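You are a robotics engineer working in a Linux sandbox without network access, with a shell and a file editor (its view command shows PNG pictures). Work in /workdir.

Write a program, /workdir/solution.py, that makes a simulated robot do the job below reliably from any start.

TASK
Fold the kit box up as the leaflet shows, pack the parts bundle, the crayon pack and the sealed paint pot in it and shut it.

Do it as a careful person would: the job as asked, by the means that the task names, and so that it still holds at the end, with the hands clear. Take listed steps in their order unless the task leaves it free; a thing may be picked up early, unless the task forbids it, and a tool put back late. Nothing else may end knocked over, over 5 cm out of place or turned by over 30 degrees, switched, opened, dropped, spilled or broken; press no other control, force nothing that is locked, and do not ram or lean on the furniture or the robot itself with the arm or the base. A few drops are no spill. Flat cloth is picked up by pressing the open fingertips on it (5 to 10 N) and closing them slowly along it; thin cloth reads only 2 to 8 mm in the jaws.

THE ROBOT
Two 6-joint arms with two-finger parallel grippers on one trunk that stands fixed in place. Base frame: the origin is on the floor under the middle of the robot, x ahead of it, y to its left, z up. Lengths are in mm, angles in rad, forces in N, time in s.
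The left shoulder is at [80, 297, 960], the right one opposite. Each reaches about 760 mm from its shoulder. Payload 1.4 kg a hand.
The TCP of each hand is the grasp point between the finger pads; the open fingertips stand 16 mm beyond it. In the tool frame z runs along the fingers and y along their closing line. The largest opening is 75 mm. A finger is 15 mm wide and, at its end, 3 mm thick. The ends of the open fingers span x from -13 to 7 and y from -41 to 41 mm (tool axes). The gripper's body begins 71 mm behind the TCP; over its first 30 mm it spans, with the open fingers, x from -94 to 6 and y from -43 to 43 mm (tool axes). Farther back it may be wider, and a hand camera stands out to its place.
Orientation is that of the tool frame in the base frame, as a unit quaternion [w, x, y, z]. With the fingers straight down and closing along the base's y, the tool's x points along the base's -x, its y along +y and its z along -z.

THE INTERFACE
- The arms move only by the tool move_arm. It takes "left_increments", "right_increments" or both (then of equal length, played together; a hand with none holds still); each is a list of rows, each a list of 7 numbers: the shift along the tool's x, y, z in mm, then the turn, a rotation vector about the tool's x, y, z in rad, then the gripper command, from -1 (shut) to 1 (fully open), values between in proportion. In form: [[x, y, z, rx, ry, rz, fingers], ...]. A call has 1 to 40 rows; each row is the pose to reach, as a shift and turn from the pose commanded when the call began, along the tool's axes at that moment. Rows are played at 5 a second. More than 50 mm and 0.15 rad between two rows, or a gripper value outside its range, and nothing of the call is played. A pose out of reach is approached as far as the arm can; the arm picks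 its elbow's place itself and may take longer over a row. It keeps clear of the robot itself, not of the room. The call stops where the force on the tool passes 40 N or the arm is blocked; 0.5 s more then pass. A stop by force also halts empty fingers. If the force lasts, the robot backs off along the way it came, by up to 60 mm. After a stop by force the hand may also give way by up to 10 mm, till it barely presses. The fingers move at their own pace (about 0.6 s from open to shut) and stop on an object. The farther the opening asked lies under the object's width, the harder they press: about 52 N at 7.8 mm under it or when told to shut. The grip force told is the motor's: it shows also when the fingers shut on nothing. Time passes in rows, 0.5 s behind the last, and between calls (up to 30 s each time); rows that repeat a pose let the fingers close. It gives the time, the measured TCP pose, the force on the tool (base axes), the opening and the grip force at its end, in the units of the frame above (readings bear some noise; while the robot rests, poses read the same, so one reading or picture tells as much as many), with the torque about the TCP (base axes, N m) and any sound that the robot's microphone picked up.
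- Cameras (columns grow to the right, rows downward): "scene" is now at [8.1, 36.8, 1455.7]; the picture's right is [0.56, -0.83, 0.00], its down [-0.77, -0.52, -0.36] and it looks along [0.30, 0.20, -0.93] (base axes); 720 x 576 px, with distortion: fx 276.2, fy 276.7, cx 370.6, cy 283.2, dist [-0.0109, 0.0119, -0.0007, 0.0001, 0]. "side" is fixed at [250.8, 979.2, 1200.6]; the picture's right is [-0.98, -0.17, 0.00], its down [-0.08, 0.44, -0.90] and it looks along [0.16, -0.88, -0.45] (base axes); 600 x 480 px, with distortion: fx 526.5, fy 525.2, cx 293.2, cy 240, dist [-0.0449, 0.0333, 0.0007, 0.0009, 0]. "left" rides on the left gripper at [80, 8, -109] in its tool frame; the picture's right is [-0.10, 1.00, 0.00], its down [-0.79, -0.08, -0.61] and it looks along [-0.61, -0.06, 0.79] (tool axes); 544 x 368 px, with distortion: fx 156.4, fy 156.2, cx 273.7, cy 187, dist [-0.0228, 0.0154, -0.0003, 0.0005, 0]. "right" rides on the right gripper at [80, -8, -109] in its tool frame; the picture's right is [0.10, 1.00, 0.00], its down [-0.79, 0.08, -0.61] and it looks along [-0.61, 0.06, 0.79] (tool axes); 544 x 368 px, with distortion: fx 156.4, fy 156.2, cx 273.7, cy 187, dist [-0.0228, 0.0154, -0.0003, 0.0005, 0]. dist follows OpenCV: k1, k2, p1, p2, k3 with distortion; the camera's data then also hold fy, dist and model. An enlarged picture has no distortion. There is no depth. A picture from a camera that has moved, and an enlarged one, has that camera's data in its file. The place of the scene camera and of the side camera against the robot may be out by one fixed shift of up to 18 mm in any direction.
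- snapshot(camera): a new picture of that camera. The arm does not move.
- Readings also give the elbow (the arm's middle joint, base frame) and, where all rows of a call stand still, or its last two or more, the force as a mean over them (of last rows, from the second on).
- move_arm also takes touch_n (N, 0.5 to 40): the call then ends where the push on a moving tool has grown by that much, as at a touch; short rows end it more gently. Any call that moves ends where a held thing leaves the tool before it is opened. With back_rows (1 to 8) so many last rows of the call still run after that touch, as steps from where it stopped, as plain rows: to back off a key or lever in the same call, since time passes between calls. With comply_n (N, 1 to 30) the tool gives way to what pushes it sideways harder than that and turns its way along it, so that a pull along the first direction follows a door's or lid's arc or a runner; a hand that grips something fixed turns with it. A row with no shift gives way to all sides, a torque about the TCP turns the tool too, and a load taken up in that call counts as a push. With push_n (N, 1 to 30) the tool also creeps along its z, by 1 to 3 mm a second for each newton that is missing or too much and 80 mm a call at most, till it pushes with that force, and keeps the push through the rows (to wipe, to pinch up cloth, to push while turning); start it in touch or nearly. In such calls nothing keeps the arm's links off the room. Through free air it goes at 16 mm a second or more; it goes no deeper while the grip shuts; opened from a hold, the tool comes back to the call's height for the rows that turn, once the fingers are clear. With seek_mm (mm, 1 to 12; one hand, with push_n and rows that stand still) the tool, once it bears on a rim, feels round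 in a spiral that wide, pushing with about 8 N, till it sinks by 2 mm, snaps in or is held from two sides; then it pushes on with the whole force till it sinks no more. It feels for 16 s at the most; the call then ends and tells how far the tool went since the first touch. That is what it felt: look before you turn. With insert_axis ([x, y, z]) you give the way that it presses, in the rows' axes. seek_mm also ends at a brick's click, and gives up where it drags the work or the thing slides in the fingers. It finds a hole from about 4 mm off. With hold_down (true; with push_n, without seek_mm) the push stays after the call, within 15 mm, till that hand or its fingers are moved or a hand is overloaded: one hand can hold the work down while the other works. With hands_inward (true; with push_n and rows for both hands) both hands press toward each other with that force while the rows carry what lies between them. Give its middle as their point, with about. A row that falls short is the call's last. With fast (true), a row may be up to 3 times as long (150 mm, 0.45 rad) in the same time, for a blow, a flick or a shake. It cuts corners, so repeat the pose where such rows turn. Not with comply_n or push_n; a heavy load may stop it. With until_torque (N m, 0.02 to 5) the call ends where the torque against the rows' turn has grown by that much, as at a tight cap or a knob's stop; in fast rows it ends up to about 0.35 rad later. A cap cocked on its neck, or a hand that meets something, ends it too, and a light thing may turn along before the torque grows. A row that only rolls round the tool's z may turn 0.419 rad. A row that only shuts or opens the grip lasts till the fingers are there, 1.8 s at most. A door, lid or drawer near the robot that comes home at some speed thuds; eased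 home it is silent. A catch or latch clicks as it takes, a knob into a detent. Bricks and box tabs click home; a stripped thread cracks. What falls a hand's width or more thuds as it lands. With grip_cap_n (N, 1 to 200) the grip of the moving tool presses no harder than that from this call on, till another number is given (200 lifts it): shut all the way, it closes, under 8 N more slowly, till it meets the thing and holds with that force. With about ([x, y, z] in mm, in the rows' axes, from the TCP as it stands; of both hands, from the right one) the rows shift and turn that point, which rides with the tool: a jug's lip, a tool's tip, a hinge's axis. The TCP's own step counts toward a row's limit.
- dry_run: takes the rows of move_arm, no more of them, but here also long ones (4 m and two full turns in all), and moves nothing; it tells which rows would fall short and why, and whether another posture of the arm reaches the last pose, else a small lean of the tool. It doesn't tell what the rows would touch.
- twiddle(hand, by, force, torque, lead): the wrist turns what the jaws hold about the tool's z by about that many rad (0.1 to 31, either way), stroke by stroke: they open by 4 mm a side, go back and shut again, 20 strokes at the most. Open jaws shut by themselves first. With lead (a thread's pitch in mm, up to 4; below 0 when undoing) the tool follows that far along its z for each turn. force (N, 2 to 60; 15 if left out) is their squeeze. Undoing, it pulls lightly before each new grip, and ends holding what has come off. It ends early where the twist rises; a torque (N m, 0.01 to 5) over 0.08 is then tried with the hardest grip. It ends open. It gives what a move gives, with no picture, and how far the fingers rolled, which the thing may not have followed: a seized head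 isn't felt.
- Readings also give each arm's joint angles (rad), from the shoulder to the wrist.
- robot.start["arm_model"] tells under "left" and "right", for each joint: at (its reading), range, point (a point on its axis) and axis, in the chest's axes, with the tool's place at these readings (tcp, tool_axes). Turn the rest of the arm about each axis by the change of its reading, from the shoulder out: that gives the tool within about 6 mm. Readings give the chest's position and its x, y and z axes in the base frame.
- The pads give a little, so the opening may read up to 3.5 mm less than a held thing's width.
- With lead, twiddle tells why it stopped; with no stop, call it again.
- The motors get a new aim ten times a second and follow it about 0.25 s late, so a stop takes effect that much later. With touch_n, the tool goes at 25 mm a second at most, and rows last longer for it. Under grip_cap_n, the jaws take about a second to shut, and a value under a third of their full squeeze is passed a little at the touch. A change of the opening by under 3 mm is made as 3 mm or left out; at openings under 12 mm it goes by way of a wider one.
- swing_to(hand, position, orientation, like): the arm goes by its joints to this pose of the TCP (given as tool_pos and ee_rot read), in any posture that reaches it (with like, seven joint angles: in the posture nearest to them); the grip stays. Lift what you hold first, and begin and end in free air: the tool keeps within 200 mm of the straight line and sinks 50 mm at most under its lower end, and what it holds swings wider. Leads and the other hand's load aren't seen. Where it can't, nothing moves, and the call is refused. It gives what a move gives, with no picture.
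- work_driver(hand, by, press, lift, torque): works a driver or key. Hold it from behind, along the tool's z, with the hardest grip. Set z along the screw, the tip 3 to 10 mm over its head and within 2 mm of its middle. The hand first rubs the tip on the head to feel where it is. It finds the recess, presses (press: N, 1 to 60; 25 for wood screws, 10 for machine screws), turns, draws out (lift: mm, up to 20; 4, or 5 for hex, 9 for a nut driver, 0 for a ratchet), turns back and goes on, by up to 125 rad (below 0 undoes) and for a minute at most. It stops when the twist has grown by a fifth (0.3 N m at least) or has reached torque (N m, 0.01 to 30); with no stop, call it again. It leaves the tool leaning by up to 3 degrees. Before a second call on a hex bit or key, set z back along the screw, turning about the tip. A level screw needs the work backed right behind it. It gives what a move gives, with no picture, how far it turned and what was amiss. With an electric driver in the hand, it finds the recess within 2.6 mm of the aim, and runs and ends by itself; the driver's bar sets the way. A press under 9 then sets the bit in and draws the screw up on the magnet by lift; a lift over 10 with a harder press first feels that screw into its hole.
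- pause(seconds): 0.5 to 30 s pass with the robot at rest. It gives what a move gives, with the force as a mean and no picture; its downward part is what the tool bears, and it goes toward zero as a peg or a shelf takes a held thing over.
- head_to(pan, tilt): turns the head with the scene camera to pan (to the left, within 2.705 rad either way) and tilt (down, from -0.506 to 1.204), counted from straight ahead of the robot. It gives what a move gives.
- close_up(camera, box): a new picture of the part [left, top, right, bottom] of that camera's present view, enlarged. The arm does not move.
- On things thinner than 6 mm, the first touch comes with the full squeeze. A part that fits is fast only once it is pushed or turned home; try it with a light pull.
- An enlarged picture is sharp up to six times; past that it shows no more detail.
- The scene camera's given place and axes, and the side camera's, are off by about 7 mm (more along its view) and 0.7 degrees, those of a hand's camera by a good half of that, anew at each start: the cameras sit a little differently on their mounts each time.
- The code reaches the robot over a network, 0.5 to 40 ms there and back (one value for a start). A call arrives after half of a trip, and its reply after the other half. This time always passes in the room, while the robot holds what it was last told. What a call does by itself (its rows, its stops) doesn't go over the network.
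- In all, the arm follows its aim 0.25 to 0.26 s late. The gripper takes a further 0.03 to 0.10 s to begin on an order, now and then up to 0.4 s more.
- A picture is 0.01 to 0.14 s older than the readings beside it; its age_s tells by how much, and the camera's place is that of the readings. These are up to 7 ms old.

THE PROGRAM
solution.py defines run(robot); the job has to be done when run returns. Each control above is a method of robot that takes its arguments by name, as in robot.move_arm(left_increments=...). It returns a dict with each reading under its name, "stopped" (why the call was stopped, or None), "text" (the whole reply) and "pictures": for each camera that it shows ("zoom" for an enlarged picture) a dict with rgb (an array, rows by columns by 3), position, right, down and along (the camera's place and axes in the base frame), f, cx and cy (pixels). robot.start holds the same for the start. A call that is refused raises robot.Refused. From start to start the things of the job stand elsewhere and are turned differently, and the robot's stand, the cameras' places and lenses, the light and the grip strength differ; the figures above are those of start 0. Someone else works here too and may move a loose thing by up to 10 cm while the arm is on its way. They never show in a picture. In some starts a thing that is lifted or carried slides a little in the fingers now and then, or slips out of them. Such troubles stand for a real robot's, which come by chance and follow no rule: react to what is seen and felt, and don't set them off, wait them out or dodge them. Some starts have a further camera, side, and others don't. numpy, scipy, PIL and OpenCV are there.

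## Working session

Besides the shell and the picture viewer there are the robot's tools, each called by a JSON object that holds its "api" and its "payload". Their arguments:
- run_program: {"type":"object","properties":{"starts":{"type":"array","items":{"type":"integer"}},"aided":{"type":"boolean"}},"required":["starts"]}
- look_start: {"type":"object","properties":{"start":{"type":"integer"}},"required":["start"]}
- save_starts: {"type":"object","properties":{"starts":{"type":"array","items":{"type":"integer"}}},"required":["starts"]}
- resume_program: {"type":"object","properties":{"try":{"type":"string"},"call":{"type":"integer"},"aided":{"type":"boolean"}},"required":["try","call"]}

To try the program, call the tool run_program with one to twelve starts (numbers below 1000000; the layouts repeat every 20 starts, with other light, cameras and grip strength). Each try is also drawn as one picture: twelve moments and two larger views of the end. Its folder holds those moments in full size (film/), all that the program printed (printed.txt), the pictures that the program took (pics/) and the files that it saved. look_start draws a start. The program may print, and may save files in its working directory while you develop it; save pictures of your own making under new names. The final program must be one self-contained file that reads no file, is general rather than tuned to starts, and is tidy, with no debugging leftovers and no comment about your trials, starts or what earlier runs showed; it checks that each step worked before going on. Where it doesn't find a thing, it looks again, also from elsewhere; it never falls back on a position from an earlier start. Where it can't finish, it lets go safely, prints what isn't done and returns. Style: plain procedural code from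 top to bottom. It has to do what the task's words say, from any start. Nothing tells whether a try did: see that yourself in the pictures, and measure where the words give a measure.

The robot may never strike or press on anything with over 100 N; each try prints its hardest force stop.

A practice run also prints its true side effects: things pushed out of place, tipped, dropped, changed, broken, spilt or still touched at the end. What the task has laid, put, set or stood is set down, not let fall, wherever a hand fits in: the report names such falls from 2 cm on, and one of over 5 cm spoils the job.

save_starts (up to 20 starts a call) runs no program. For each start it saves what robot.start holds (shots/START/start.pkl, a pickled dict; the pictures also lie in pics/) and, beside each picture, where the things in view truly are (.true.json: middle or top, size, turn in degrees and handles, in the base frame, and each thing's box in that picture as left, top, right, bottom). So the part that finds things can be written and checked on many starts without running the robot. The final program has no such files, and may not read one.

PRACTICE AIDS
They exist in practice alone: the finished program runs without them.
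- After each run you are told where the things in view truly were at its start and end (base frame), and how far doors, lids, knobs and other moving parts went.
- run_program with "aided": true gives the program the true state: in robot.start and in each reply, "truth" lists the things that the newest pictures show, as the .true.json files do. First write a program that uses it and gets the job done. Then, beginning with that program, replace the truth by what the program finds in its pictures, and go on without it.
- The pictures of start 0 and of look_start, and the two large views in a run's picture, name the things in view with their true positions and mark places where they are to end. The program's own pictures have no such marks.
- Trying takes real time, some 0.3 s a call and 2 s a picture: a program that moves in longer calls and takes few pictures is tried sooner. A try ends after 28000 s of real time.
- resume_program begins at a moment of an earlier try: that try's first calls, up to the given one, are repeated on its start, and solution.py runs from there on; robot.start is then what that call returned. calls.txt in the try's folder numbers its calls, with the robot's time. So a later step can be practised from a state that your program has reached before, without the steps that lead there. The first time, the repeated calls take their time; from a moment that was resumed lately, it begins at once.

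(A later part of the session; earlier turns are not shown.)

View /workdir/pics/a.png

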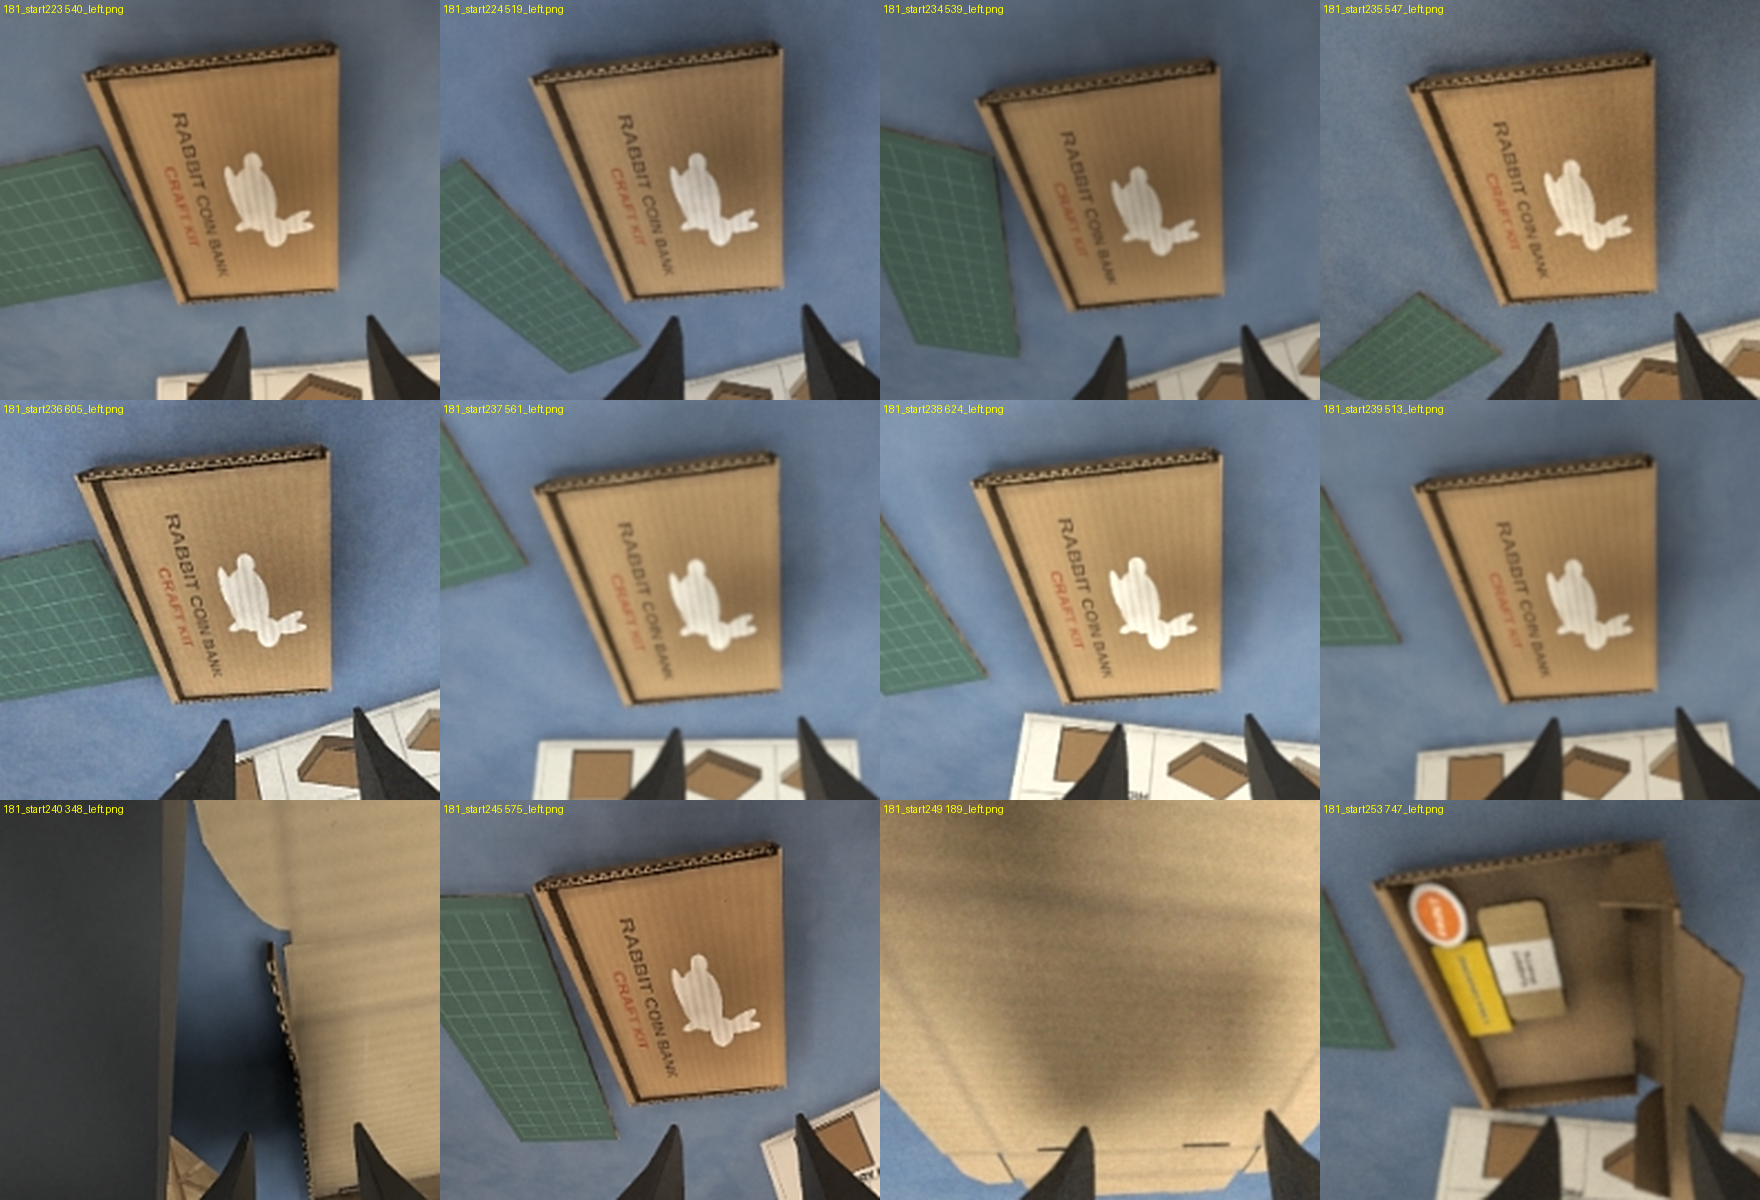

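View /workdir/pics/b.png

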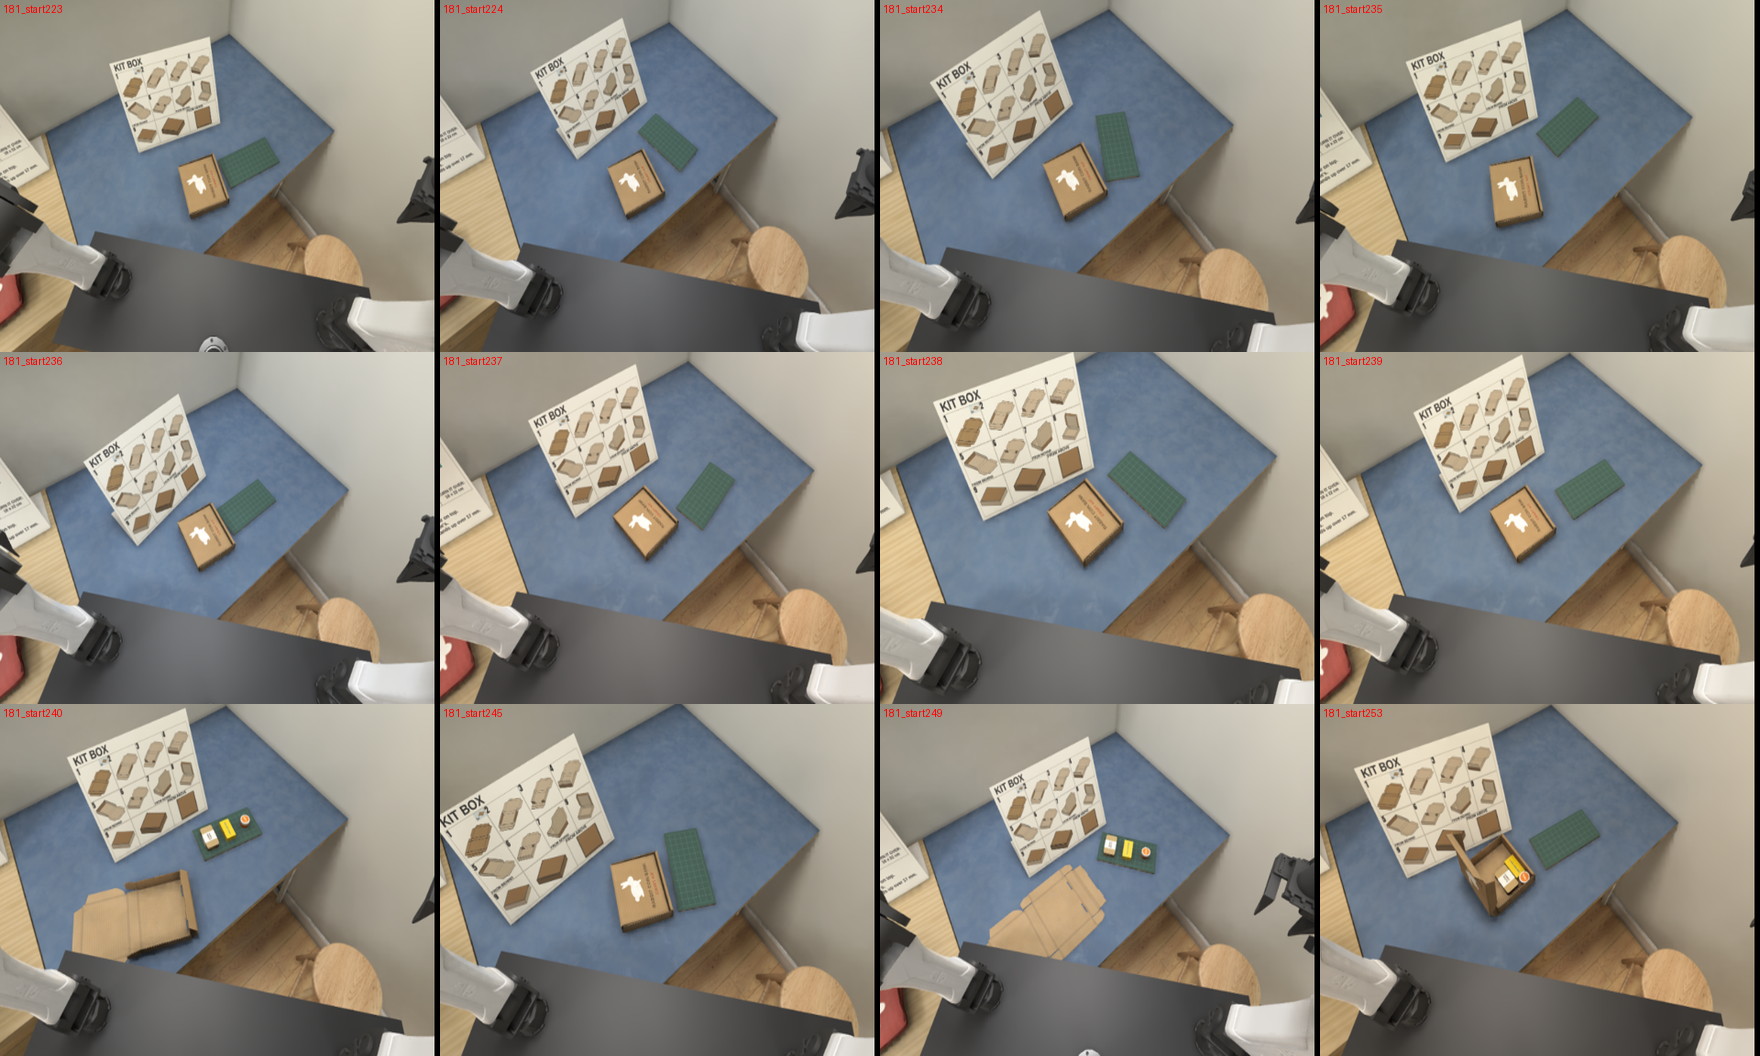

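```bash
cd /workdir; for n in 240 249 253; do echo "=== $n"; cat runs/181_start$n/printed.txt | cut -c1-220; ls runs/181_start$n; done
```

```text
=== 240
98 s, fold side: the right side did not come off the table. Trying again.
401 s, fold front: the front wall's tabs did not click. Trying again.
457 s, fold front: the wall's top did not come down. Trying again.
498 s, fold front: out of reach. Trying again.
539 s, fold front: out of reach. Trying again.
578 s, fold front: out of reach. Trying again.
Not done: folding the box, packing the goods, shutting the box (out of reach).
calls.txt
film
film.png
pics
printed.txt
solution.py
=== 249
82 s, calibrate: the looks at the blank don't agree. Trying again.
153 s, calibrate: the looks at the blank don't agree. Trying again.
223 s, calibrate: the looks at the blank don't agree. Trying again.
Not done: folding the box, packing the goods, shutting the box (the looks at the blank don't agree).
calls.txt
film
film.png
pics
printed.txt
solution.py
=== 253
220 s, fold side: the left side did not come up. Trying again.
257 s, fold side: the left side does not stay up. Trying again.
1051 s, shut: the box is not to be seen. Trying again.
1254 s, shut: the lid does not stay shut. Trying again.
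1330 s, shut: the left hand can't reach its work. Trying again.
Not done: shutting the box (the lid does not stay shut).
calls.txt
film
film.png
pics
printed.txt
solution.py
```

```bash
cd /workdir; cat job.py
```

```text
from dev import *

# Places (x, y, heading) to which the box may be carried.
PLACES = np.stack(np.meshgrid(np.arange(320, 490, 10), np.arange(0, 270, 10), np.arange(20, 56, 4)), axis=-1).reshape(-1, 3)
NOSE, CORNER = (6, 3.3, 16), (6, 0, 16)
CREASE_PUSH = (0, 0, -25)
# For each try at a side: whether a hard crease comes first, and by how many degrees the outer fingertip dips.
CREASES = ((False, 0), (False, 0), (True, 0), (False, 0), (True, 0), (True, 2), (True, 4), (True, -1))
OVERBEND = {"left": 150, "right": 153}


def best(hand, options):
    """The first of these options that leaves the arm enough room, else the one that leaves most."""
    return list(options)[np.minimum(margins(hand, options, place()[None])[:, 0], 0.15).argmax()]


def best_place(stages, grips, angles, lid=()):
    """Where the box leaves most room for these stages, keeps clear of all else with its hinges at these angles and has these
    corners of the lid before the robot's shelf, and the grip that takes it there. None where it is better left."""
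    places = np.vstack([place(), PLACES])
    RB, tB = frames(places)
    spots = lambda points: tB[:, None] + np.array(points) @ RB.swapaxes(1, 2)
    room = np.min([margins(*stage, places).max(axis=0) for stage in stages], axis=0)
    for corner in lid:
        room = np.minimum(room, (spots([(*corner, 0)])[:, 0, 0] - SHELF[0]) / 100)
    outline = np.concatenate([(points + np.roll(points, 1, axis=0) * k) / (1 + k) for points in corners(angles) for k in (0, 1)])
    clear = (lookup("clear", spots(outline)) + 0.6 * outline[:, 2]).min(axis=1) - 4
    borne = lookup("table", spots([(u, v, 0) for u in (-94, 94) for v in (-81, 118)])).min(axis=1) + 25
    held = margins(*grips, places)
    held = np.minimum(held, held[:, :1])
    score = np.min([room, held.max(axis=0) + 0.08, clear / 100, borne / 100, np.full(len(room), 0.25)], axis=0)
    k = (score - np.linalg.norm((places - places[0]) * [1, 1, 3], axis=1) / 4000).argmax()
    print("  place", places[0].round(), "%.2f ->" % room[0], places[k].round(), (100 * np.array([room[k], held.max(axis=0)[k], clear[k] / 100, borne[k] / 100])).round())  #dev
    if room[0] < 0.1 and score[k] > room[0] + 0.04:
        return places[k], grips[1][list(grips[1])[held[:, k].argmax()]][0]


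def carry(hand, target):
    """Slide the box, which this hand holds, to another place."""
    leg = aimed(hand, pace=14, wait=2)
    S["box"] = tuple(part[0] for part in frames(target[None]))
    follow(hand, leg)
    settle(hand, 2); say(hand, "carried")


def pinch(hand, leg, thick=CARD):
    """From before it, take the card between the fingertips."""
    follow(hand, backed(leg, 6, opening=44, pace=15), dict(leg, opening=26, pace=5), dict(leg, opening=0, wait=3), grip_cap_n=200); say(hand, "pinch")
    if not thick - 2 < width(hand) < thick + 3:
        raise Stuck("the fingers did not get hold of the card")


def let_go(hand, opening=34, back=45):
    leg = aimed(hand, opening=opening)
    follow(hand, dict(leg, wait=2), backed(leg, back)); say(hand, "off")


def take_wall(hand, leg, thick=CARD, back=42):
    approach(hand, backed(leg, back, opening=44), 62)
    pinch(hand, leg, thick)


def facing(lean, aside):
    """The right hand's axes at the front wall: closing across it, leaning out by `lean` and to the left by `aside`."""
    return rot(np.radians(lean) * X) @ axes(180, aside, 180)


def at_front(*poses):
    """The right hand's options for these poses (u, v, z, lean) at the front wall."""
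    return "right", {aside: [step(p, facing(lean, aside), 0, (6, 0, 16)) for *p, lean in poses] for aside in range(10, 41, 6)}


def front_grips():
    return at_front((-10, -79, 22, 0), (-10, -79, 62, 0))


def hold_front(grip=None):
    """The right hand holds the box by its front wall."""
    if not S["holds"]:
        take_wall("right", grip or front_grips()[1][best(*front_grips())][0], 8.4)
        S["holds"] = True


def free_front():
    if S["holds"]:
        let_go("right")
        S["holds"] = False


def arrange(*stages):
    """Where these stages would leave the arms too little room, carry the box by a wall to a better place."""
    lid_up = "back wall" in S["angle"]
    sides = [(u, lean) for u, which in zip((-94, 94), HANDS) for lean in (0, 15, 30) if S["angle"].get(which + " side", 0) > 60]
    grips = front_grips() if lid_up else ("left", {(u, lean): [step([u, 0, z], axes(90, lean, 90)) for z in (20, 60)] for u, lean in sides})
    found = sides and best_place(stages, grips, S["angle"], [(-119, 240)] if lid_up else [])
    if found and lid_up:
        park("left")
        free_front()
        hold_front(found[1])
        carry("right", found[0])
    elif found:
        take_wall("left", found[1])
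        carry("left", found[0])
        let_go("left")


def inner_tip(side, width):
    return (0, side * (width / 2 + 1.6), 16)


def outer_pad(side, width):
    return (0, -side * width / 2, 16)


def raised(leg, by, **more):
    return dict(leg, p=leg["p"] + by * Z, push=np.zeros(3), **more)


def pin(leg):
    """Set one of the left fingertips down on the card, then press."""
    follow("left", raised(leg, 5, pace=12))
    settle("left")
    follow("left", raised(leg, -2, pace=3), dict(leg, pace=4)); say("left", "pin", leg["point"])


def side_hinge(which):
    """The middle of a side's hinge, and the heading from there into the box."""
    return (np.array([-94, 0, CARD]), 0) if which == "left" else (np.array([94, 0, CARD]), 180)


def by_rim(hinge, inward, side, angle, radius=19, push=0, **more):
    """The left hand's leg that holds a side at this angle, with the fingertips that far from its hinge."""
    along = np.sin(np.radians(angle)) * Z - np.cos(np.radians(angle)) * heading(inward)
    return step(hinge - CARD / 2 * Z + radius * along, axes(inward + 90 * side, max(angle - 90, -4), inward), 0,
                push=(0, 0, -push), **more)


def side_stage(which):
    hinge, inward = side_hinge(which)
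    return "left", {side: [step(hinge - 44 * heading(inward), axes(inward + 90 * side, -6, inward), 44, outer_pad(side, 44), CREASE_PUSH)]
                    + [by_rim(hinge, inward, side, *pose) for pose in ((76, 58), (90,), (120,), (OVERBEND[which],))] for side in (1, -1)}


def crease(hinge, inward, side, dip, hard=False):
    """With one fingertip on the card beside a side's hinge, the other lifts the edge beyond it. Tells whether it held.
    A hard crease is slow and short, and only leaves the edge a little off the table."""
    inside, push, firm, grip, leans = (8, 31, 1.3, 20, ((8, 12), (14, 0.6))) if hard else (5, 25, 1.13, 19, ((24, 12), (36, 12)))
    spot, span = hinge + inside * heading(inward), SIDE + inside - 3.2
    R = lambda lean: axes(inward + 90 * side, lean, inward)
    tip = lambda w=None: inner_tip(side, width("left") if w is None else w)
    press = lambda lean, opening, w=None, **more: step(spot, R(lean), opening, tip(w), -push * Z, firm=firm, **more)
    flat = -np.degrees(2.25 / span) - dip
    pin(press(flat, span + 7, span + 7))
    follow("left", *[press(flat, span + k, span + max(k, 0)) for k in (3.7, 0.4, -3)], press(flat, 30, span, wait=2),
           grip_cap_n=grip); say("left", "squeezed", tip())
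    for lean, pace in leans:
        follow("left", press(lean, 30, pace=pace)); say("left", f"crease {lean}", tip())
    held = width("left") > 31.3
    follow("left", step(spot, None, None, tip(), pace=10), step(spot + 16 * Z, None, None, tip(), pace=8)); say("left", "up", tip())
    return held


def scoop(hinge, inward, side):
    """Take a slightly raised side by its rim, and fold it up."""
    n, foot, R = heading(inward), hinge * [1, 1, 0], axes(inward + 90 * side, -6, inward)
    under = lambda out, z, w, **more: step(foot - (SIDE + out) * n + z * Z, R, w, outer_pad(side, w), **more)
    rim = lambda angle, **more: by_rim(hinge, inward, side, angle, 25, **more)
    follow("left", under(3, 22, 44, pace=20), under(3, 6, 44, pace=10))
    settle("left")
    follow("left", under(1, 0, 44, pace=3, wait=1))
    follow("left", under(-4, 1, 26, pace=4, wait=2), under(-9, 7, 14, pace=4, wait=2), grip_cap_n=200)
    follow("left", step(foot - 10 * n + 18 * Z, R, 0, pace=7), rim(85, pace=7, wait=1)); say("left", "scooped")
    follow("left", rim(105), rim(120, wait=4)); say("left", "over")
    follow("left", rim(100), rim(76))
    let_go("left", 44, 33)


def overbend(hinge, inward, side, most):
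    """Take a standing side by its face and lay it far over, so that it springs back to upright."""
    rim = lambda angle, **more: by_rim(hinge, inward, side, angle, **more)
    pinch("left", rim(70))
    follow("left", rim(100), rim(120, push=2), rim(132, push=4, pace=15), rim(most, push=6, pace=15, wait=25)); say("left", "bent")
    follow("left", rim(130), rim(110), rim(86))
    let_go("left", 40)


def fold_side(which, later):
    arrange(side_stage(which), *later)
    name, (hinge, inward), side = which + " side", side_hinge(which), best(*side_stage(which))
    angle = approach("left", step(hinge + 55 * Z, axes(inward + 90 * side), 46, inner_tip(side, 46)), 75, name, guesses=(8, 50))
    if angle < 27:
        hard, dip = CREASES[S["failures"]]
        if hard:
            crease(hinge, inward, side, dip, hard)
            move("left", hinge + 18 * Z, axes(inward + 90 * side), 50, inner_tip(side, 50), wait=2)
        if not crease(hinge, inward, side, dip):
            raise Stuck(f"the {name} did not come off the table")
    for _ in range(3):
        if angle < 55:
            scoop(hinge, inward, side)
            S["angle"][name] = 60
            angle = look("left", name, guesses=(15, 45))
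        if angle < 27:
            break
    if angle < 55:
        raise Stuck(f"the {name} did not come up")
    overbend(hinge, inward, side, OVERBEND[which])
    S["angle"][name] = 85
    if look("left", name, guesses=(20, 55)) < 76:
        raise Stuck(f"the {name} does not stay up")


EAR_PATHS = {  # From the wall's corner, inward and outward: the pinned tip, the lean, and the other tip's way and tilt.
    "front": ((55, 12), 5, ((-21, 12, 0), (-14, 20, 0), (-7, 28, 0), (1, 33, 0), (9, 35, 0), (15, 35, 0), (21, 33, 0), (26, 29, 0),
                            (28, 24, 0), (27, 15, 0), (23, 6, 0), (19.5, -3, 0), (17, -11, 0), (16.5, -17, 0))),
    "back": ((55, -3), 7, ((-16, 22, 20), (-7, 30, 26), (2, 35, 30), (10, 36, 30), (17, 34, 30), (24, 30, 30), (29, 23, 30),
                           (31, 14, 27), (29, 4, 20), (26, -6, 10), (22, -15, 3), (18, -22, 0), (15.5, -25, 0)))}


def ear_legs(which, end):
    flip = np.array([1 if which == "left" else -1, 1 if end == "back" else -1])
    pivot, lean, path = EAR_PATHS[end]
    spot, legs = np.array([*(flip * (np.array([-94, 78.1]) + pivot)), CARD]), []
    for x, y, tilt in path:
        d = flip * np.subtract(pivot, (x, y))
        way, w = np.degrees(np.arctan2(d[1], d[0])), np.hypot(*d) / np.cos(np.radians(lean)) - 1.6
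        legs.append(step(spot, axes(way + 90 * flip[0], lean, way) @ rot(-np.radians(tilt) * Y), w,
                         np.add(inner_tip(flip[0], w), [min(tilt, 6), 0, 0]), (0, 0, -16), pace=15))
    return legs


def ear_stage(which, end):
    legs = ear_legs(which, end)
    return "left", {0: legs[::3] + [raised(legs[0], 50), raised(legs[7], 50)]}


def fold_ear(which, end, later):
    """One fingertip holds the card down while the other goes round the ear's hinge."""
    arrange(ear_stage(which, end), *later)
    name, legs = f"{which} {end} ear", ear_legs(which, end)
    approach("left", raised(legs[0], 50), 75)
    pin(legs[0])
    follow("left", *legs[1:], grip_cap_n=200); say("left", "swept", legs[-1]["point"])
    follow("left", dict(legs[-1], wait=25), *[dict(leg, pace=25) for leg in legs[11:6:-1]], raised(legs[7], 0), raised(legs[7], 50)); say("left", "off")
    S["angle"][name] = 84 if end == "front" else 92
    if look("left", name, guesses=(25,)) < (55 if end == "front" else 80):
        raise Stuck(f"the {name} does not stay in")


def tipped(tilt, push=(0, 0, 0), pace=25.0, out=18):
    """The left hand's leg that tips the box, held by its right side, about the lid's hinge."""
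    R, pivot, lean = rot(-np.radians(tilt) * X), np.array([0, 121.0, 0]), rot(np.radians(out) * Y)
    return step(pivot + R @ ([94, 54, 1] + lean @ (10 * Z) - pivot), R @ lean @ axes(90, 22, 90), 0, push=push, pace=pace)


def front_stages():
    return (("left", {0: [backed(tipped(0), 58), tipped(0), tipped(32), tipped(0, out=0)]}),
            at_front((-25, -150, 190, 10), (-25, -126, 110, 10), (-25, -94, 55, 5)))


def guide(hand, legs, extra=0, within=3.5, tries=2, shift=lambda: 0, ways=(1, 2)):
    """Follow the legs against a load, pushing harder along these axes where the hand falls short. Gives that extra push."""
    ways = np.eye(3)[list(ways)]
    for leg in legs:
        for _ in range(tries):
            follow(hand, dict(leg, p=leg["p"] + shift(), push=leg["push"] + extra))
            miss, arms = ways @ (leg["p"] + shift() - where(hand, leg["point"])), levers(hand, S["goal"][hand], leg["point"]) @ ways.T
            extra = np.clip(extra + 0.8 * np.linalg.solve(arms.T / STIFF @ arms, miss / 1000) @ ways, -9, 9); say(hand, f"guide {miss.round()} {extra.round()}", leg["point"])
            if np.linalg.norm(miss) < within:
                break
    return extra


def raise_front(aside):
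    """The left hand tips the box and lowers it again past the right hand's fingers."""
    beside = lambda v, z, lean, **more: step([-25, v, z], facing(lean, aside), 0, NOSE, **more)
    follow("left", *[tipped(t) for t in (8, 16, 24, 32)]); say("left", "tipped")
    travel("right", beside(-150, 190, 10), 190)
    follow("right", beside(-140, 108, 10), beside(-126, 108, 10)); say("right", "beside", NOSE)
    pic((0, -40, 60), 150)
    path = np.array([(32, -126, 108, 10), (24, -120, 104, 10), (16, -115, 92, 10), (8, -106, 76, 8), (0, -94, 55, 5)])
    for rows in np.linspace(path[:-1], path[1:], 4, axis=1)[:, 1:]:
        legs = {"left": [tipped(t, (0, -2, 0), pace=99) for t in rows[:, 0]],
                "right": [beside(*row, push=(0, 2, 2), pace=99) for row in rows[:, 1:]]}
        send({hand: motor_rows(hand, path_goals(hand, legs[hand])) for hand in HANDS}); say("right", "lower", NOSE)
    follow("left", tipped(0, (0, -2, -8)))
    follow("left", tipped(0, (0, -4, -12), out=-1)); say("left", "upright")
    if width("left") < 0.8:
        raise Stuck("the box slipped out of the fingers")


def upright(slant, lean=0, push=0):
    """The left hand's leg that holds the left side, leaning in by that much."""
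    R = rot(np.radians(lean) * Y)
    return step([-94, 54, 1] + R @ (10 * Z), R @ axes(90, slant, 90), 0, push=(0, -push / 3, -push))


def roll_stages():
    return (("left", {slant: [upright(slant), backed(upright(slant), 58)] for slant in (22, 17, 12)}),
            at_front((15, -183, 28, 24), (15, -105, 58, 24), (15, -70, 18, 20)), tab_stage())


def by_tip(v, z, inward=0, down=0, w=45, lean=24, pace=7, **more):
< truncated lines 304-384 >
...osing jaws take the inner wall round and drive its edge across the base; rocking takes the tabs into their slots."""
    for wide, force in ((34, 5), (28, 8), (28, 12), (32, 12), (28, 14)):
        follow("right", *[astride(15, w, w - 27, force, w / 2 - 2, pace=6, wait=1) for w in range(wide, 18, -4)], grip_cap_n=200); tell("round")
        if where("right", CORNER)[2] < (19 if force < 12 else 23):
            for w in (16, 12, 8, 0):
                follow("right", astride(15, w, -8, 6, w / 4, pace=6, wait=1)); tell(f"w{w}")
            if width("right") < 12:
                break
    for way in ((), (4,), (4, 13), (10,), (8, 13), (0, 13), (12, 13)):
        if not S["clicks"] and width("right") > 6:
            rock(*way)
    if not S["clicks"]:
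        raise Stuck("the front wall's tabs did not click")
    rock(6, 18)
    rock(6, 18)
    follow("right", astride(20, 0, -18, pace=10), astride(20, 22, -12, wait=2), astride(22, 22), astride(62, 22)); tell("off")


def roll_over():
    hold_side()
    (roll_curled if S["angle"].get("wall top", 0) > 35 else roll_fresh)()
    S["angle"].update({"wall top": 57, "inner wall": 25})
    follow("right", by_tip(-54, 28, 1, 8, 34, wait=12)); say("right", "held %.0f r%.0f" % about_top())
    if not 85 < about_top()[0] < 140:
        raise Stuck("the wall's top did not come down")
    let_go("left", 40, 58)
    park("left")


def stand_front():
    if S["failures"] and "wall top" not in S["angle"]:
        R, t, angles, _ = best_fit(scene_picture(), ("front wall",), (10, 50), doubt=(4, 0.008))
        shift_box(R, t)
        S["angle"]["front wall"] = angles["front wall"]
    arrange(*front_stages(), *roll_stages())
    S["aside"] = best(*roll_stages()[1])
    if S["angle"].get("front wall", 0) > 30 or "wall top" in S["angle"]:
        return travel("right", by_tip(-165, 36), 110)
    take_wall("left", tipped(0), back=58)
    raise_front(best(*front_stages()[1]))
    S["angle"].update({"front wall": 48, "right side": 87})
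    keep("raised")
    follow("right", by_tip(-88, 62, 3, w=0, wait=10, pace=12), by_tip(-125, 50, w=0, pace=15), by_tip(-162, 38, pace=15))
    let_go("left", 40, 58)


def fold_front():
    if not S["clicks"]:
        stand_front()
        roll_over()
        keep("rolled")
        drive_tabs()
    S["angle"].update({"front wall": 89, "wall top": 90, "inner wall": 89, "left front ear": 90, "right front ear": 90,
                       "left side": 89, "right side": 89})
    find_again()


def by_wall(grip, tilt, push=0, turn=None, **more):
    """The left hand's leg that tips the tray, held by its right side, about the back wall's hinge."""
    (v, lean), (R, t) = grip, tray_pose(tilt)
    return step(R @ [94, v, 14] + t, axes(90, lean + (tilt if turn is None else turn), 90), 0, push=(0, 0, -push), **more)


def back_stage():
    return "left", {grip: [backed(by_wall(grip, 0), 42)] + [by_wall(grip, tilt) for tilt in (0, 45, 70, 93)]
                    for grip in ((0, -20), (-20, -10), (20, -27), (-10, -15), (-20, -20), (0, -30), (35, -33))}


def raise_back():
    """The tray is stood on its back wall, which creases that hinge, and set down where the lid has room to rise."""
    arrange(back_stage())
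    grip = best(*back_stage())
    take_wall("left", by_wall(grip, 0))
    follow("left", *[by_wall(grip, tilt, push, pace=18) for tilt, push in ((15, 3), (30, 4), (45, 5), (60, 7), (78, 9), (93, 9))]); say("left", "tipped")
    follow("left", by_wall(grip, 93, 9, wait=25), by_wall(grip, 70, 3), by_wall(grip, 46)); say("left", "back")
    S["angle"].update({"back wall": 42, "lid": 8})
    down = [by_wall(grip, tilt, 2, turn=28 - grip[1], pace=12) for tilt in (34, 20, 8, 0)]
    found = best_place(push_stages(CREASING), ("left", {0: [by_wall(grip, 46), down[-1], backed(down[-1], 45)]}),
                       {**S["angle"], "back wall": 0, "lid": 0}, [(-132, 260), (-85, 308)])
    if found:
        carry("left", found[0])
    follow("left", *down, grip_cap_n=6); say("left", "down")
    let_go("left", 40)
    if survey("back wall", "lid", guesses=(5,)) < 22:
        raise Stuck("the back wall does not stay up")


def survey(*free, guesses=()):
    """The left hand looks at the box and its raised lid."""
    travel("left", step([-30, 50, 225], axes(180, 10, 180), 50), 225)
    return look("left", *free, guesses=guesses)


def opened():
    """The angle at which back wall and lid together stand."""
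    return S["angle"]["back wall"] + S["angle"]["lid"]


def on_lid(total, radius):
    """A point of the lid's outside, when back wall and lid together stand at that angle."""
    wall = min(total - 10, 90)
    R, t = panel_pose("lid", {"back wall": wall, "lid": total - wall})
    return R @ [0, 118.5 + radius, 0] + t


# How far out the lid's top edge is, and the fingertip's way from upright on: the angle, its distance from the hinge, the lean.
CREASING = (183, ((112, 140, 0), (124, 105, 8), (136, 90, 16), (147, 90, 22)))
SHUTTING = (154.6, ((112, 110, 0), (120, 80, 8), (128, 60, 15), (140, 58, 20), (150, 58, 24), (158, 58, 26)))
LID_CREASED = {"back wall": 47, "lid": 26}
AJAR = ((48, 52), (30, 30), (58, 70), (65, 88), (90, 88))


def push_legs(way):
    """The left hand pushes the lid over: by its top edge till it is past upright, then by a fingertip on its face."""
    (top, path), R = way, lambda lean: axes(180, lean, 90)
    legs = [step(on_lid(total, top), R(-8), 75, (0, -43.4, -4), pace=14) for total in np.linspace(opened(), 102, 5)]
    return ([dict(legs[0], p=legs[0]["p"] + 28 * Y)] + legs
            + [step(on_lid(total, radius), R(lean), 75, (0, -40.8, 16), (0, -1, -1), pace=10) for total, radius, lean in path])


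def push_stages(way):
    return ("left", {0: push_legs(way)[::2]}), at_front((0, -100, 45, 25), (0, -87, 22, 25), (0, -62, 46, 9))


def push_lid(way):
    """With the right hand's shut fingers before the front wall, so that the box can't slide, push the lid over."""
    arrange(*push_stages(way))
    free_front()
    R = facing(25, best(*push_stages(way)[1]))
    travel("right", step([0, -100, 45], R, 0, NOSE), 62)
    follow("right", step([0, -92, 22], R, 0, NOSE, pace=10), step([0, -84, 22], R, 0, NOSE, pace=5)); say("right", "stop", NOSE)
    legs = push_legs(way)
    travel("left", legs[0], way[0] + 50); say("left", "behind", legs[0]["point"])
    follow("left", *legs[1:]); say("left", f"pushed {legs[-1]['p']}", legs[-1]["point"])
    pic((0, 0, 70), 130)
    return legs


def crease_lid():
    legs = push_lid(CREASING)
    follow("left", dict(legs[-1], wait=20), *[dict(leg, pace=22) for leg in legs[-2:1:-1]]); say("left", "back")
    S["angle"].update(LID_CREASED)
    survey("lid", "back wall", guesses=(8, 45))
    if opened() < 55:
        raise Stuck("the lid does not stay up")


def on_panel(name, grip, angles, **more):
    """The leg that brings the fingertips to a grip (place and axes on the flat blank), with the hinges at these angles."""
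    R, t = panel_pose(name, {**S["angle"], **angles})
    return step(R @ grip[0] + t, R @ grip[1], 0, **more)


def wing_leg(which, slant, angle, radius=24.6, **more):
    out = 1 if which == "right" else -1
    grip = [out * (89.4 + radius), 246, CARD / 2], rot(-out * np.radians(slant) * Z) @ np.column_stack([-out * X, -out * Z, -Y])
    return dict(on_panel(which + " wing", grip, {which + " wing": angle}), **more)


def wing_stage(which):
    return "left", {slant: [wing_leg(which, slant, angle) for angle in (0, 55, 110, 172)]
                    + [backed(wing_leg(which, slant, angle), 45) for angle in (0, 94)] for slant in (12, 6, 18, 0)}


def fold_wing(which, radius=24.6):
    """The wing is pinched from the lid's top and rolled far over, so that it springs back to square."""
    name = which + " wing"
    arrange(wing_stage(which))
    hold_front()
    angle = survey(name, "lid", "back wall", guesses=(5, 50, 85) if S["failures"] else ())
    start, slant = angle if angle > 25 else 0, best(*wing_stage(which))
    leg = lambda angle, **more: wing_leg(which, slant, angle, radius, **more)
    travel("left", backed(leg(80), 45, opening=50), 225)
    look("left", "lid", "back wall")
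    follow("left", backed(leg((start + 80) / 2), 45), backed(leg(start), 45, wait=1))
    pinch("left", leg(start))
    pic((0, 100, 110), 130)
    follow("left", *map(leg, np.linspace(start, 171, 9))); say("left", "rolled")
    follow("left", leg(171, wait=25))
    held = width("left") > 0.8
    follow("left", *map(leg, (145, 128, 110, 94)))
    let_go("left", 22, 50)
    S["angle"][name] = 90
    if not held:
        raise Stuck(f"the {name} slipped out of the fingers")


def flap_legs(slant, u):
    """The flap is folded while the lid is laid back, for the hand can't lean far enough forward."""
    grip = [u, 286, CARD / 2], rot(np.radians(slant) * Z) @ np.column_stack([-X, -Z, -Y])
    return [on_panel("flap", grip, {"flap": angle, "back wall": S["angle"]["back wall"] - part * (opened() - 30)})
            for angle, part in ((0, 0), (30, 0.3), (60, 0.6), (90, 0.9), (115, 1), (90, 0.9), (66, 0.6), (62, 0.35))]


def flap_stage():
    return "left", {way: legs[:5] + [backed(legs[0], 42), backed(legs[-1], 42)]
                    for way in ((0, 0), (15, 20), (30, 40), (45, 45)) for legs in [flap_legs(*way)]}


def fold_flap():
    arrange(flap_stage())
    hold_front()
    survey("lid", "back wall", "left wing", "right wing")
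    way = best(*flap_stage())
    legs = flap_legs(*way)
    travel("left", backed(legs[0], 42, opening=50), 225)
    pinch("left", legs[0])
    follow("left", *legs[1:4], dict(legs[4], wait=10)); say("left", f"most {way}")
    pic((0, 100, 110), 130)
    follow("left", *legs[5:])
    let_go("left", 30, 42)
    S["angle"].update({"flap": 60, "back wall": S["angle"]["back wall"] - 0.35 * (opened() - 30)})
    if survey("flap", "lid", "back wall", "left wing", "right wing", guesses=(10,)) < 35:
        raise Stuck("the flap does not stay folded")


def over_hinge(total, push, **more):
    """The left hand's leg that has one fingertip on the lid and the other behind the back wall."""
    spot, lean = on_lid(total, 58), np.interp(total, [158, 180], [28, 24])
    w = (84 - spot[1]) / np.cos(np.radians(lean)) - 3.3
    return step(spot, axes(180, lean, 90), w, (0, -w / 2 - 3.3, 16), push, **more)


def tuck_in():
    """The left hand brings the lid down, and a finger of the right hand tucks the flap in behind the front wall.
    Tells whether the lid was felt to go down."""
    push_lid(SHUTTING)
    keep("ajar")
    aside = best(*push_stages(SHUTTING)[1])
    front, rear = lambda: where("left", (0, -width("left") / 2 - 3.3, 16)), lambda: where("left", (0, width("left") / 2, 16))
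    shift = lambda: (rear() - [0, 82.85, 0]) * Y
    leg = lambda v, z, push=0, lean=9: step([0, v, z], facing(lean, aside), 0, NOSE, (0, push, 0), pace=6)
    lower = guide("left", [over_hinge(158, (0, -1, -2), pace=5)], 0, 4, 3)
    follow("right", dict(leg(-104, 30, 0, 20), pace=25), leg(-104, 60))
    extra = guide("right", [leg(-86, 58, 1), leg(-74, 50, 3)], 0, 3, 1, shift)
    for v in (-64, -60, -56):
        extra = guide("right", [leg(v, 47, 6)], extra, 3.5, 2, shift)
        pic((0, -30, 50), 110)
        guide("left", [over_hinge(176, (0, -4, -11), pace=3, wait=3)], lower, 3, 2)
        pic((0, -30, 50), 110)
        if front()[2] < 46:
            break
        guide("left", [over_hinge(160, (0, -1, -2), pace=3)], lower, 4, 2)
    follow("right", dict(leg(-100, 50), pace=25))
    guide("left", [over_hinge(182, (0, -2, -14), pace=3, wait=10)], lower, 3, 2)
    down = front()[2] < 46
    follow("left", dict(over_hinge(181, (0, 0, -4)), opening=75, point=np.array([0, -40.8, 16]), wait=2))
    move("left", where("left") + [0, 60, 90], pace=15); say("left", "off")
    park("right")
    S["angle"].update({"back wall": 88, "lid": 93, "flap": 85})
    survey("lid", "back wall", guesses=AJAR)
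    return down


def press_lid():
    """A lid that stands a little proud is pressed home near its front edge. Tells whether it was felt to go down."""
    spot = np.array([0, -42, 34])
    back = toward_shoulder("left", spot)[0]
    leg = step(spot, axes(back, 8, back), 0, CORNER, (0, 0, -9 - 2 * S["failures"]), pace=6)
    travel("left", raised(leg, 85), 150)
    follow("left", raised(leg, 50, pace=15), dict(leg, wait=8)); say("left", "pressed", CORNER)
    down = where("left", CORNER)[2] < 46
    follow("left", raised(leg, 85, pace=15))
    survey("lid", "back wall", guesses=AJAR)
    return down


def shut():
    survey("lid", "back wall", guesses=AJAR if S["failures"] else ())
    if S["failures"] and opened() < 120:
        fold_wing("right", 23)
        fold_wing("left", 23)
    down = (opened() < 158 or S["failures"] == 2) and tuck_in()
    if opened() >= 158 and (opened() < 175 or not down):
        down = press_lid()
    if opened() < 168 or not down:
        raise Stuck("the lid does not stay shut")


def back_off():
    """Both hands let go of what they touch and draw back."""
    S["holds"] = False
    for hand in HANDS:
        anchor(hand)
        leg = aimed(hand)
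        if leg["p"][2] < 230 and np.abs(S["goal"][hand][1:] - DRAWN_IN).max() > 0.15:
            swing(hand, S["goal"][hand], S["goal"][hand], opening=np.clip(width(hand) + 8, 30, 75))
            swing(hand, eased(hand, backed(leg, 45), backed(leg, 45)["p"][2]))


def setback(job, trouble):
    print(f"{S['reply']['clock']:.0f} s, {job.__name__.replace('_', ' ')}: {str(trouble).split(';')[0]}. Trying again.")


def attempt(job, *details, tries=4):
    """Do one step. Where its check fails, find the box anew and try again."""
    S["firmness"] = 1.0
    for failures in range(tries):
        S["failures"] = failures
        try:
            if failures:
                back_off()
                find_again()
            return job(*details)
        except (Stuck, S["robot"].Refused) as trouble:
            keep("fail")
            if failures == tries - 1 or S.get("once"):
                raise
            setback(job, trouble)
            S["firmness"] *= 0.9 if re.search("force|blocked", str(trouble)) else 1


def fold_tray():
    later = [ear_stage("left", "front"), ear_stage("right", "front"), *front_stages(), *roll_stages()]
    attempt(fold_side, "right", [], tries=len(CREASES))
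    attempt(fold_side, "left", later, tries=len(CREASES))
    keep("sides")
    attempt(fold_ear, "left", "front", later[1:])
    attempt(fold_ear, "right", "front", later[2:])
    keep("ears")
    attempt(fold_front, tries=6)
    keep("front")


def fold_back():
    attempt(fold_ear, "left", "back", [ear_stage("right", "back"), back_stage()])
    attempt(fold_ear, "right", "back", [back_stage()])
    keep("backears")
    attempt(raise_back)
    keep("up")


def fold_lid():
    attempt(crease_lid)
    keep("creased")
    attempt(fold_wing, "right")
    attempt(fold_wing, "left")
    keep("wings")
    attempt(fold_flap)
    keep("flap")
```

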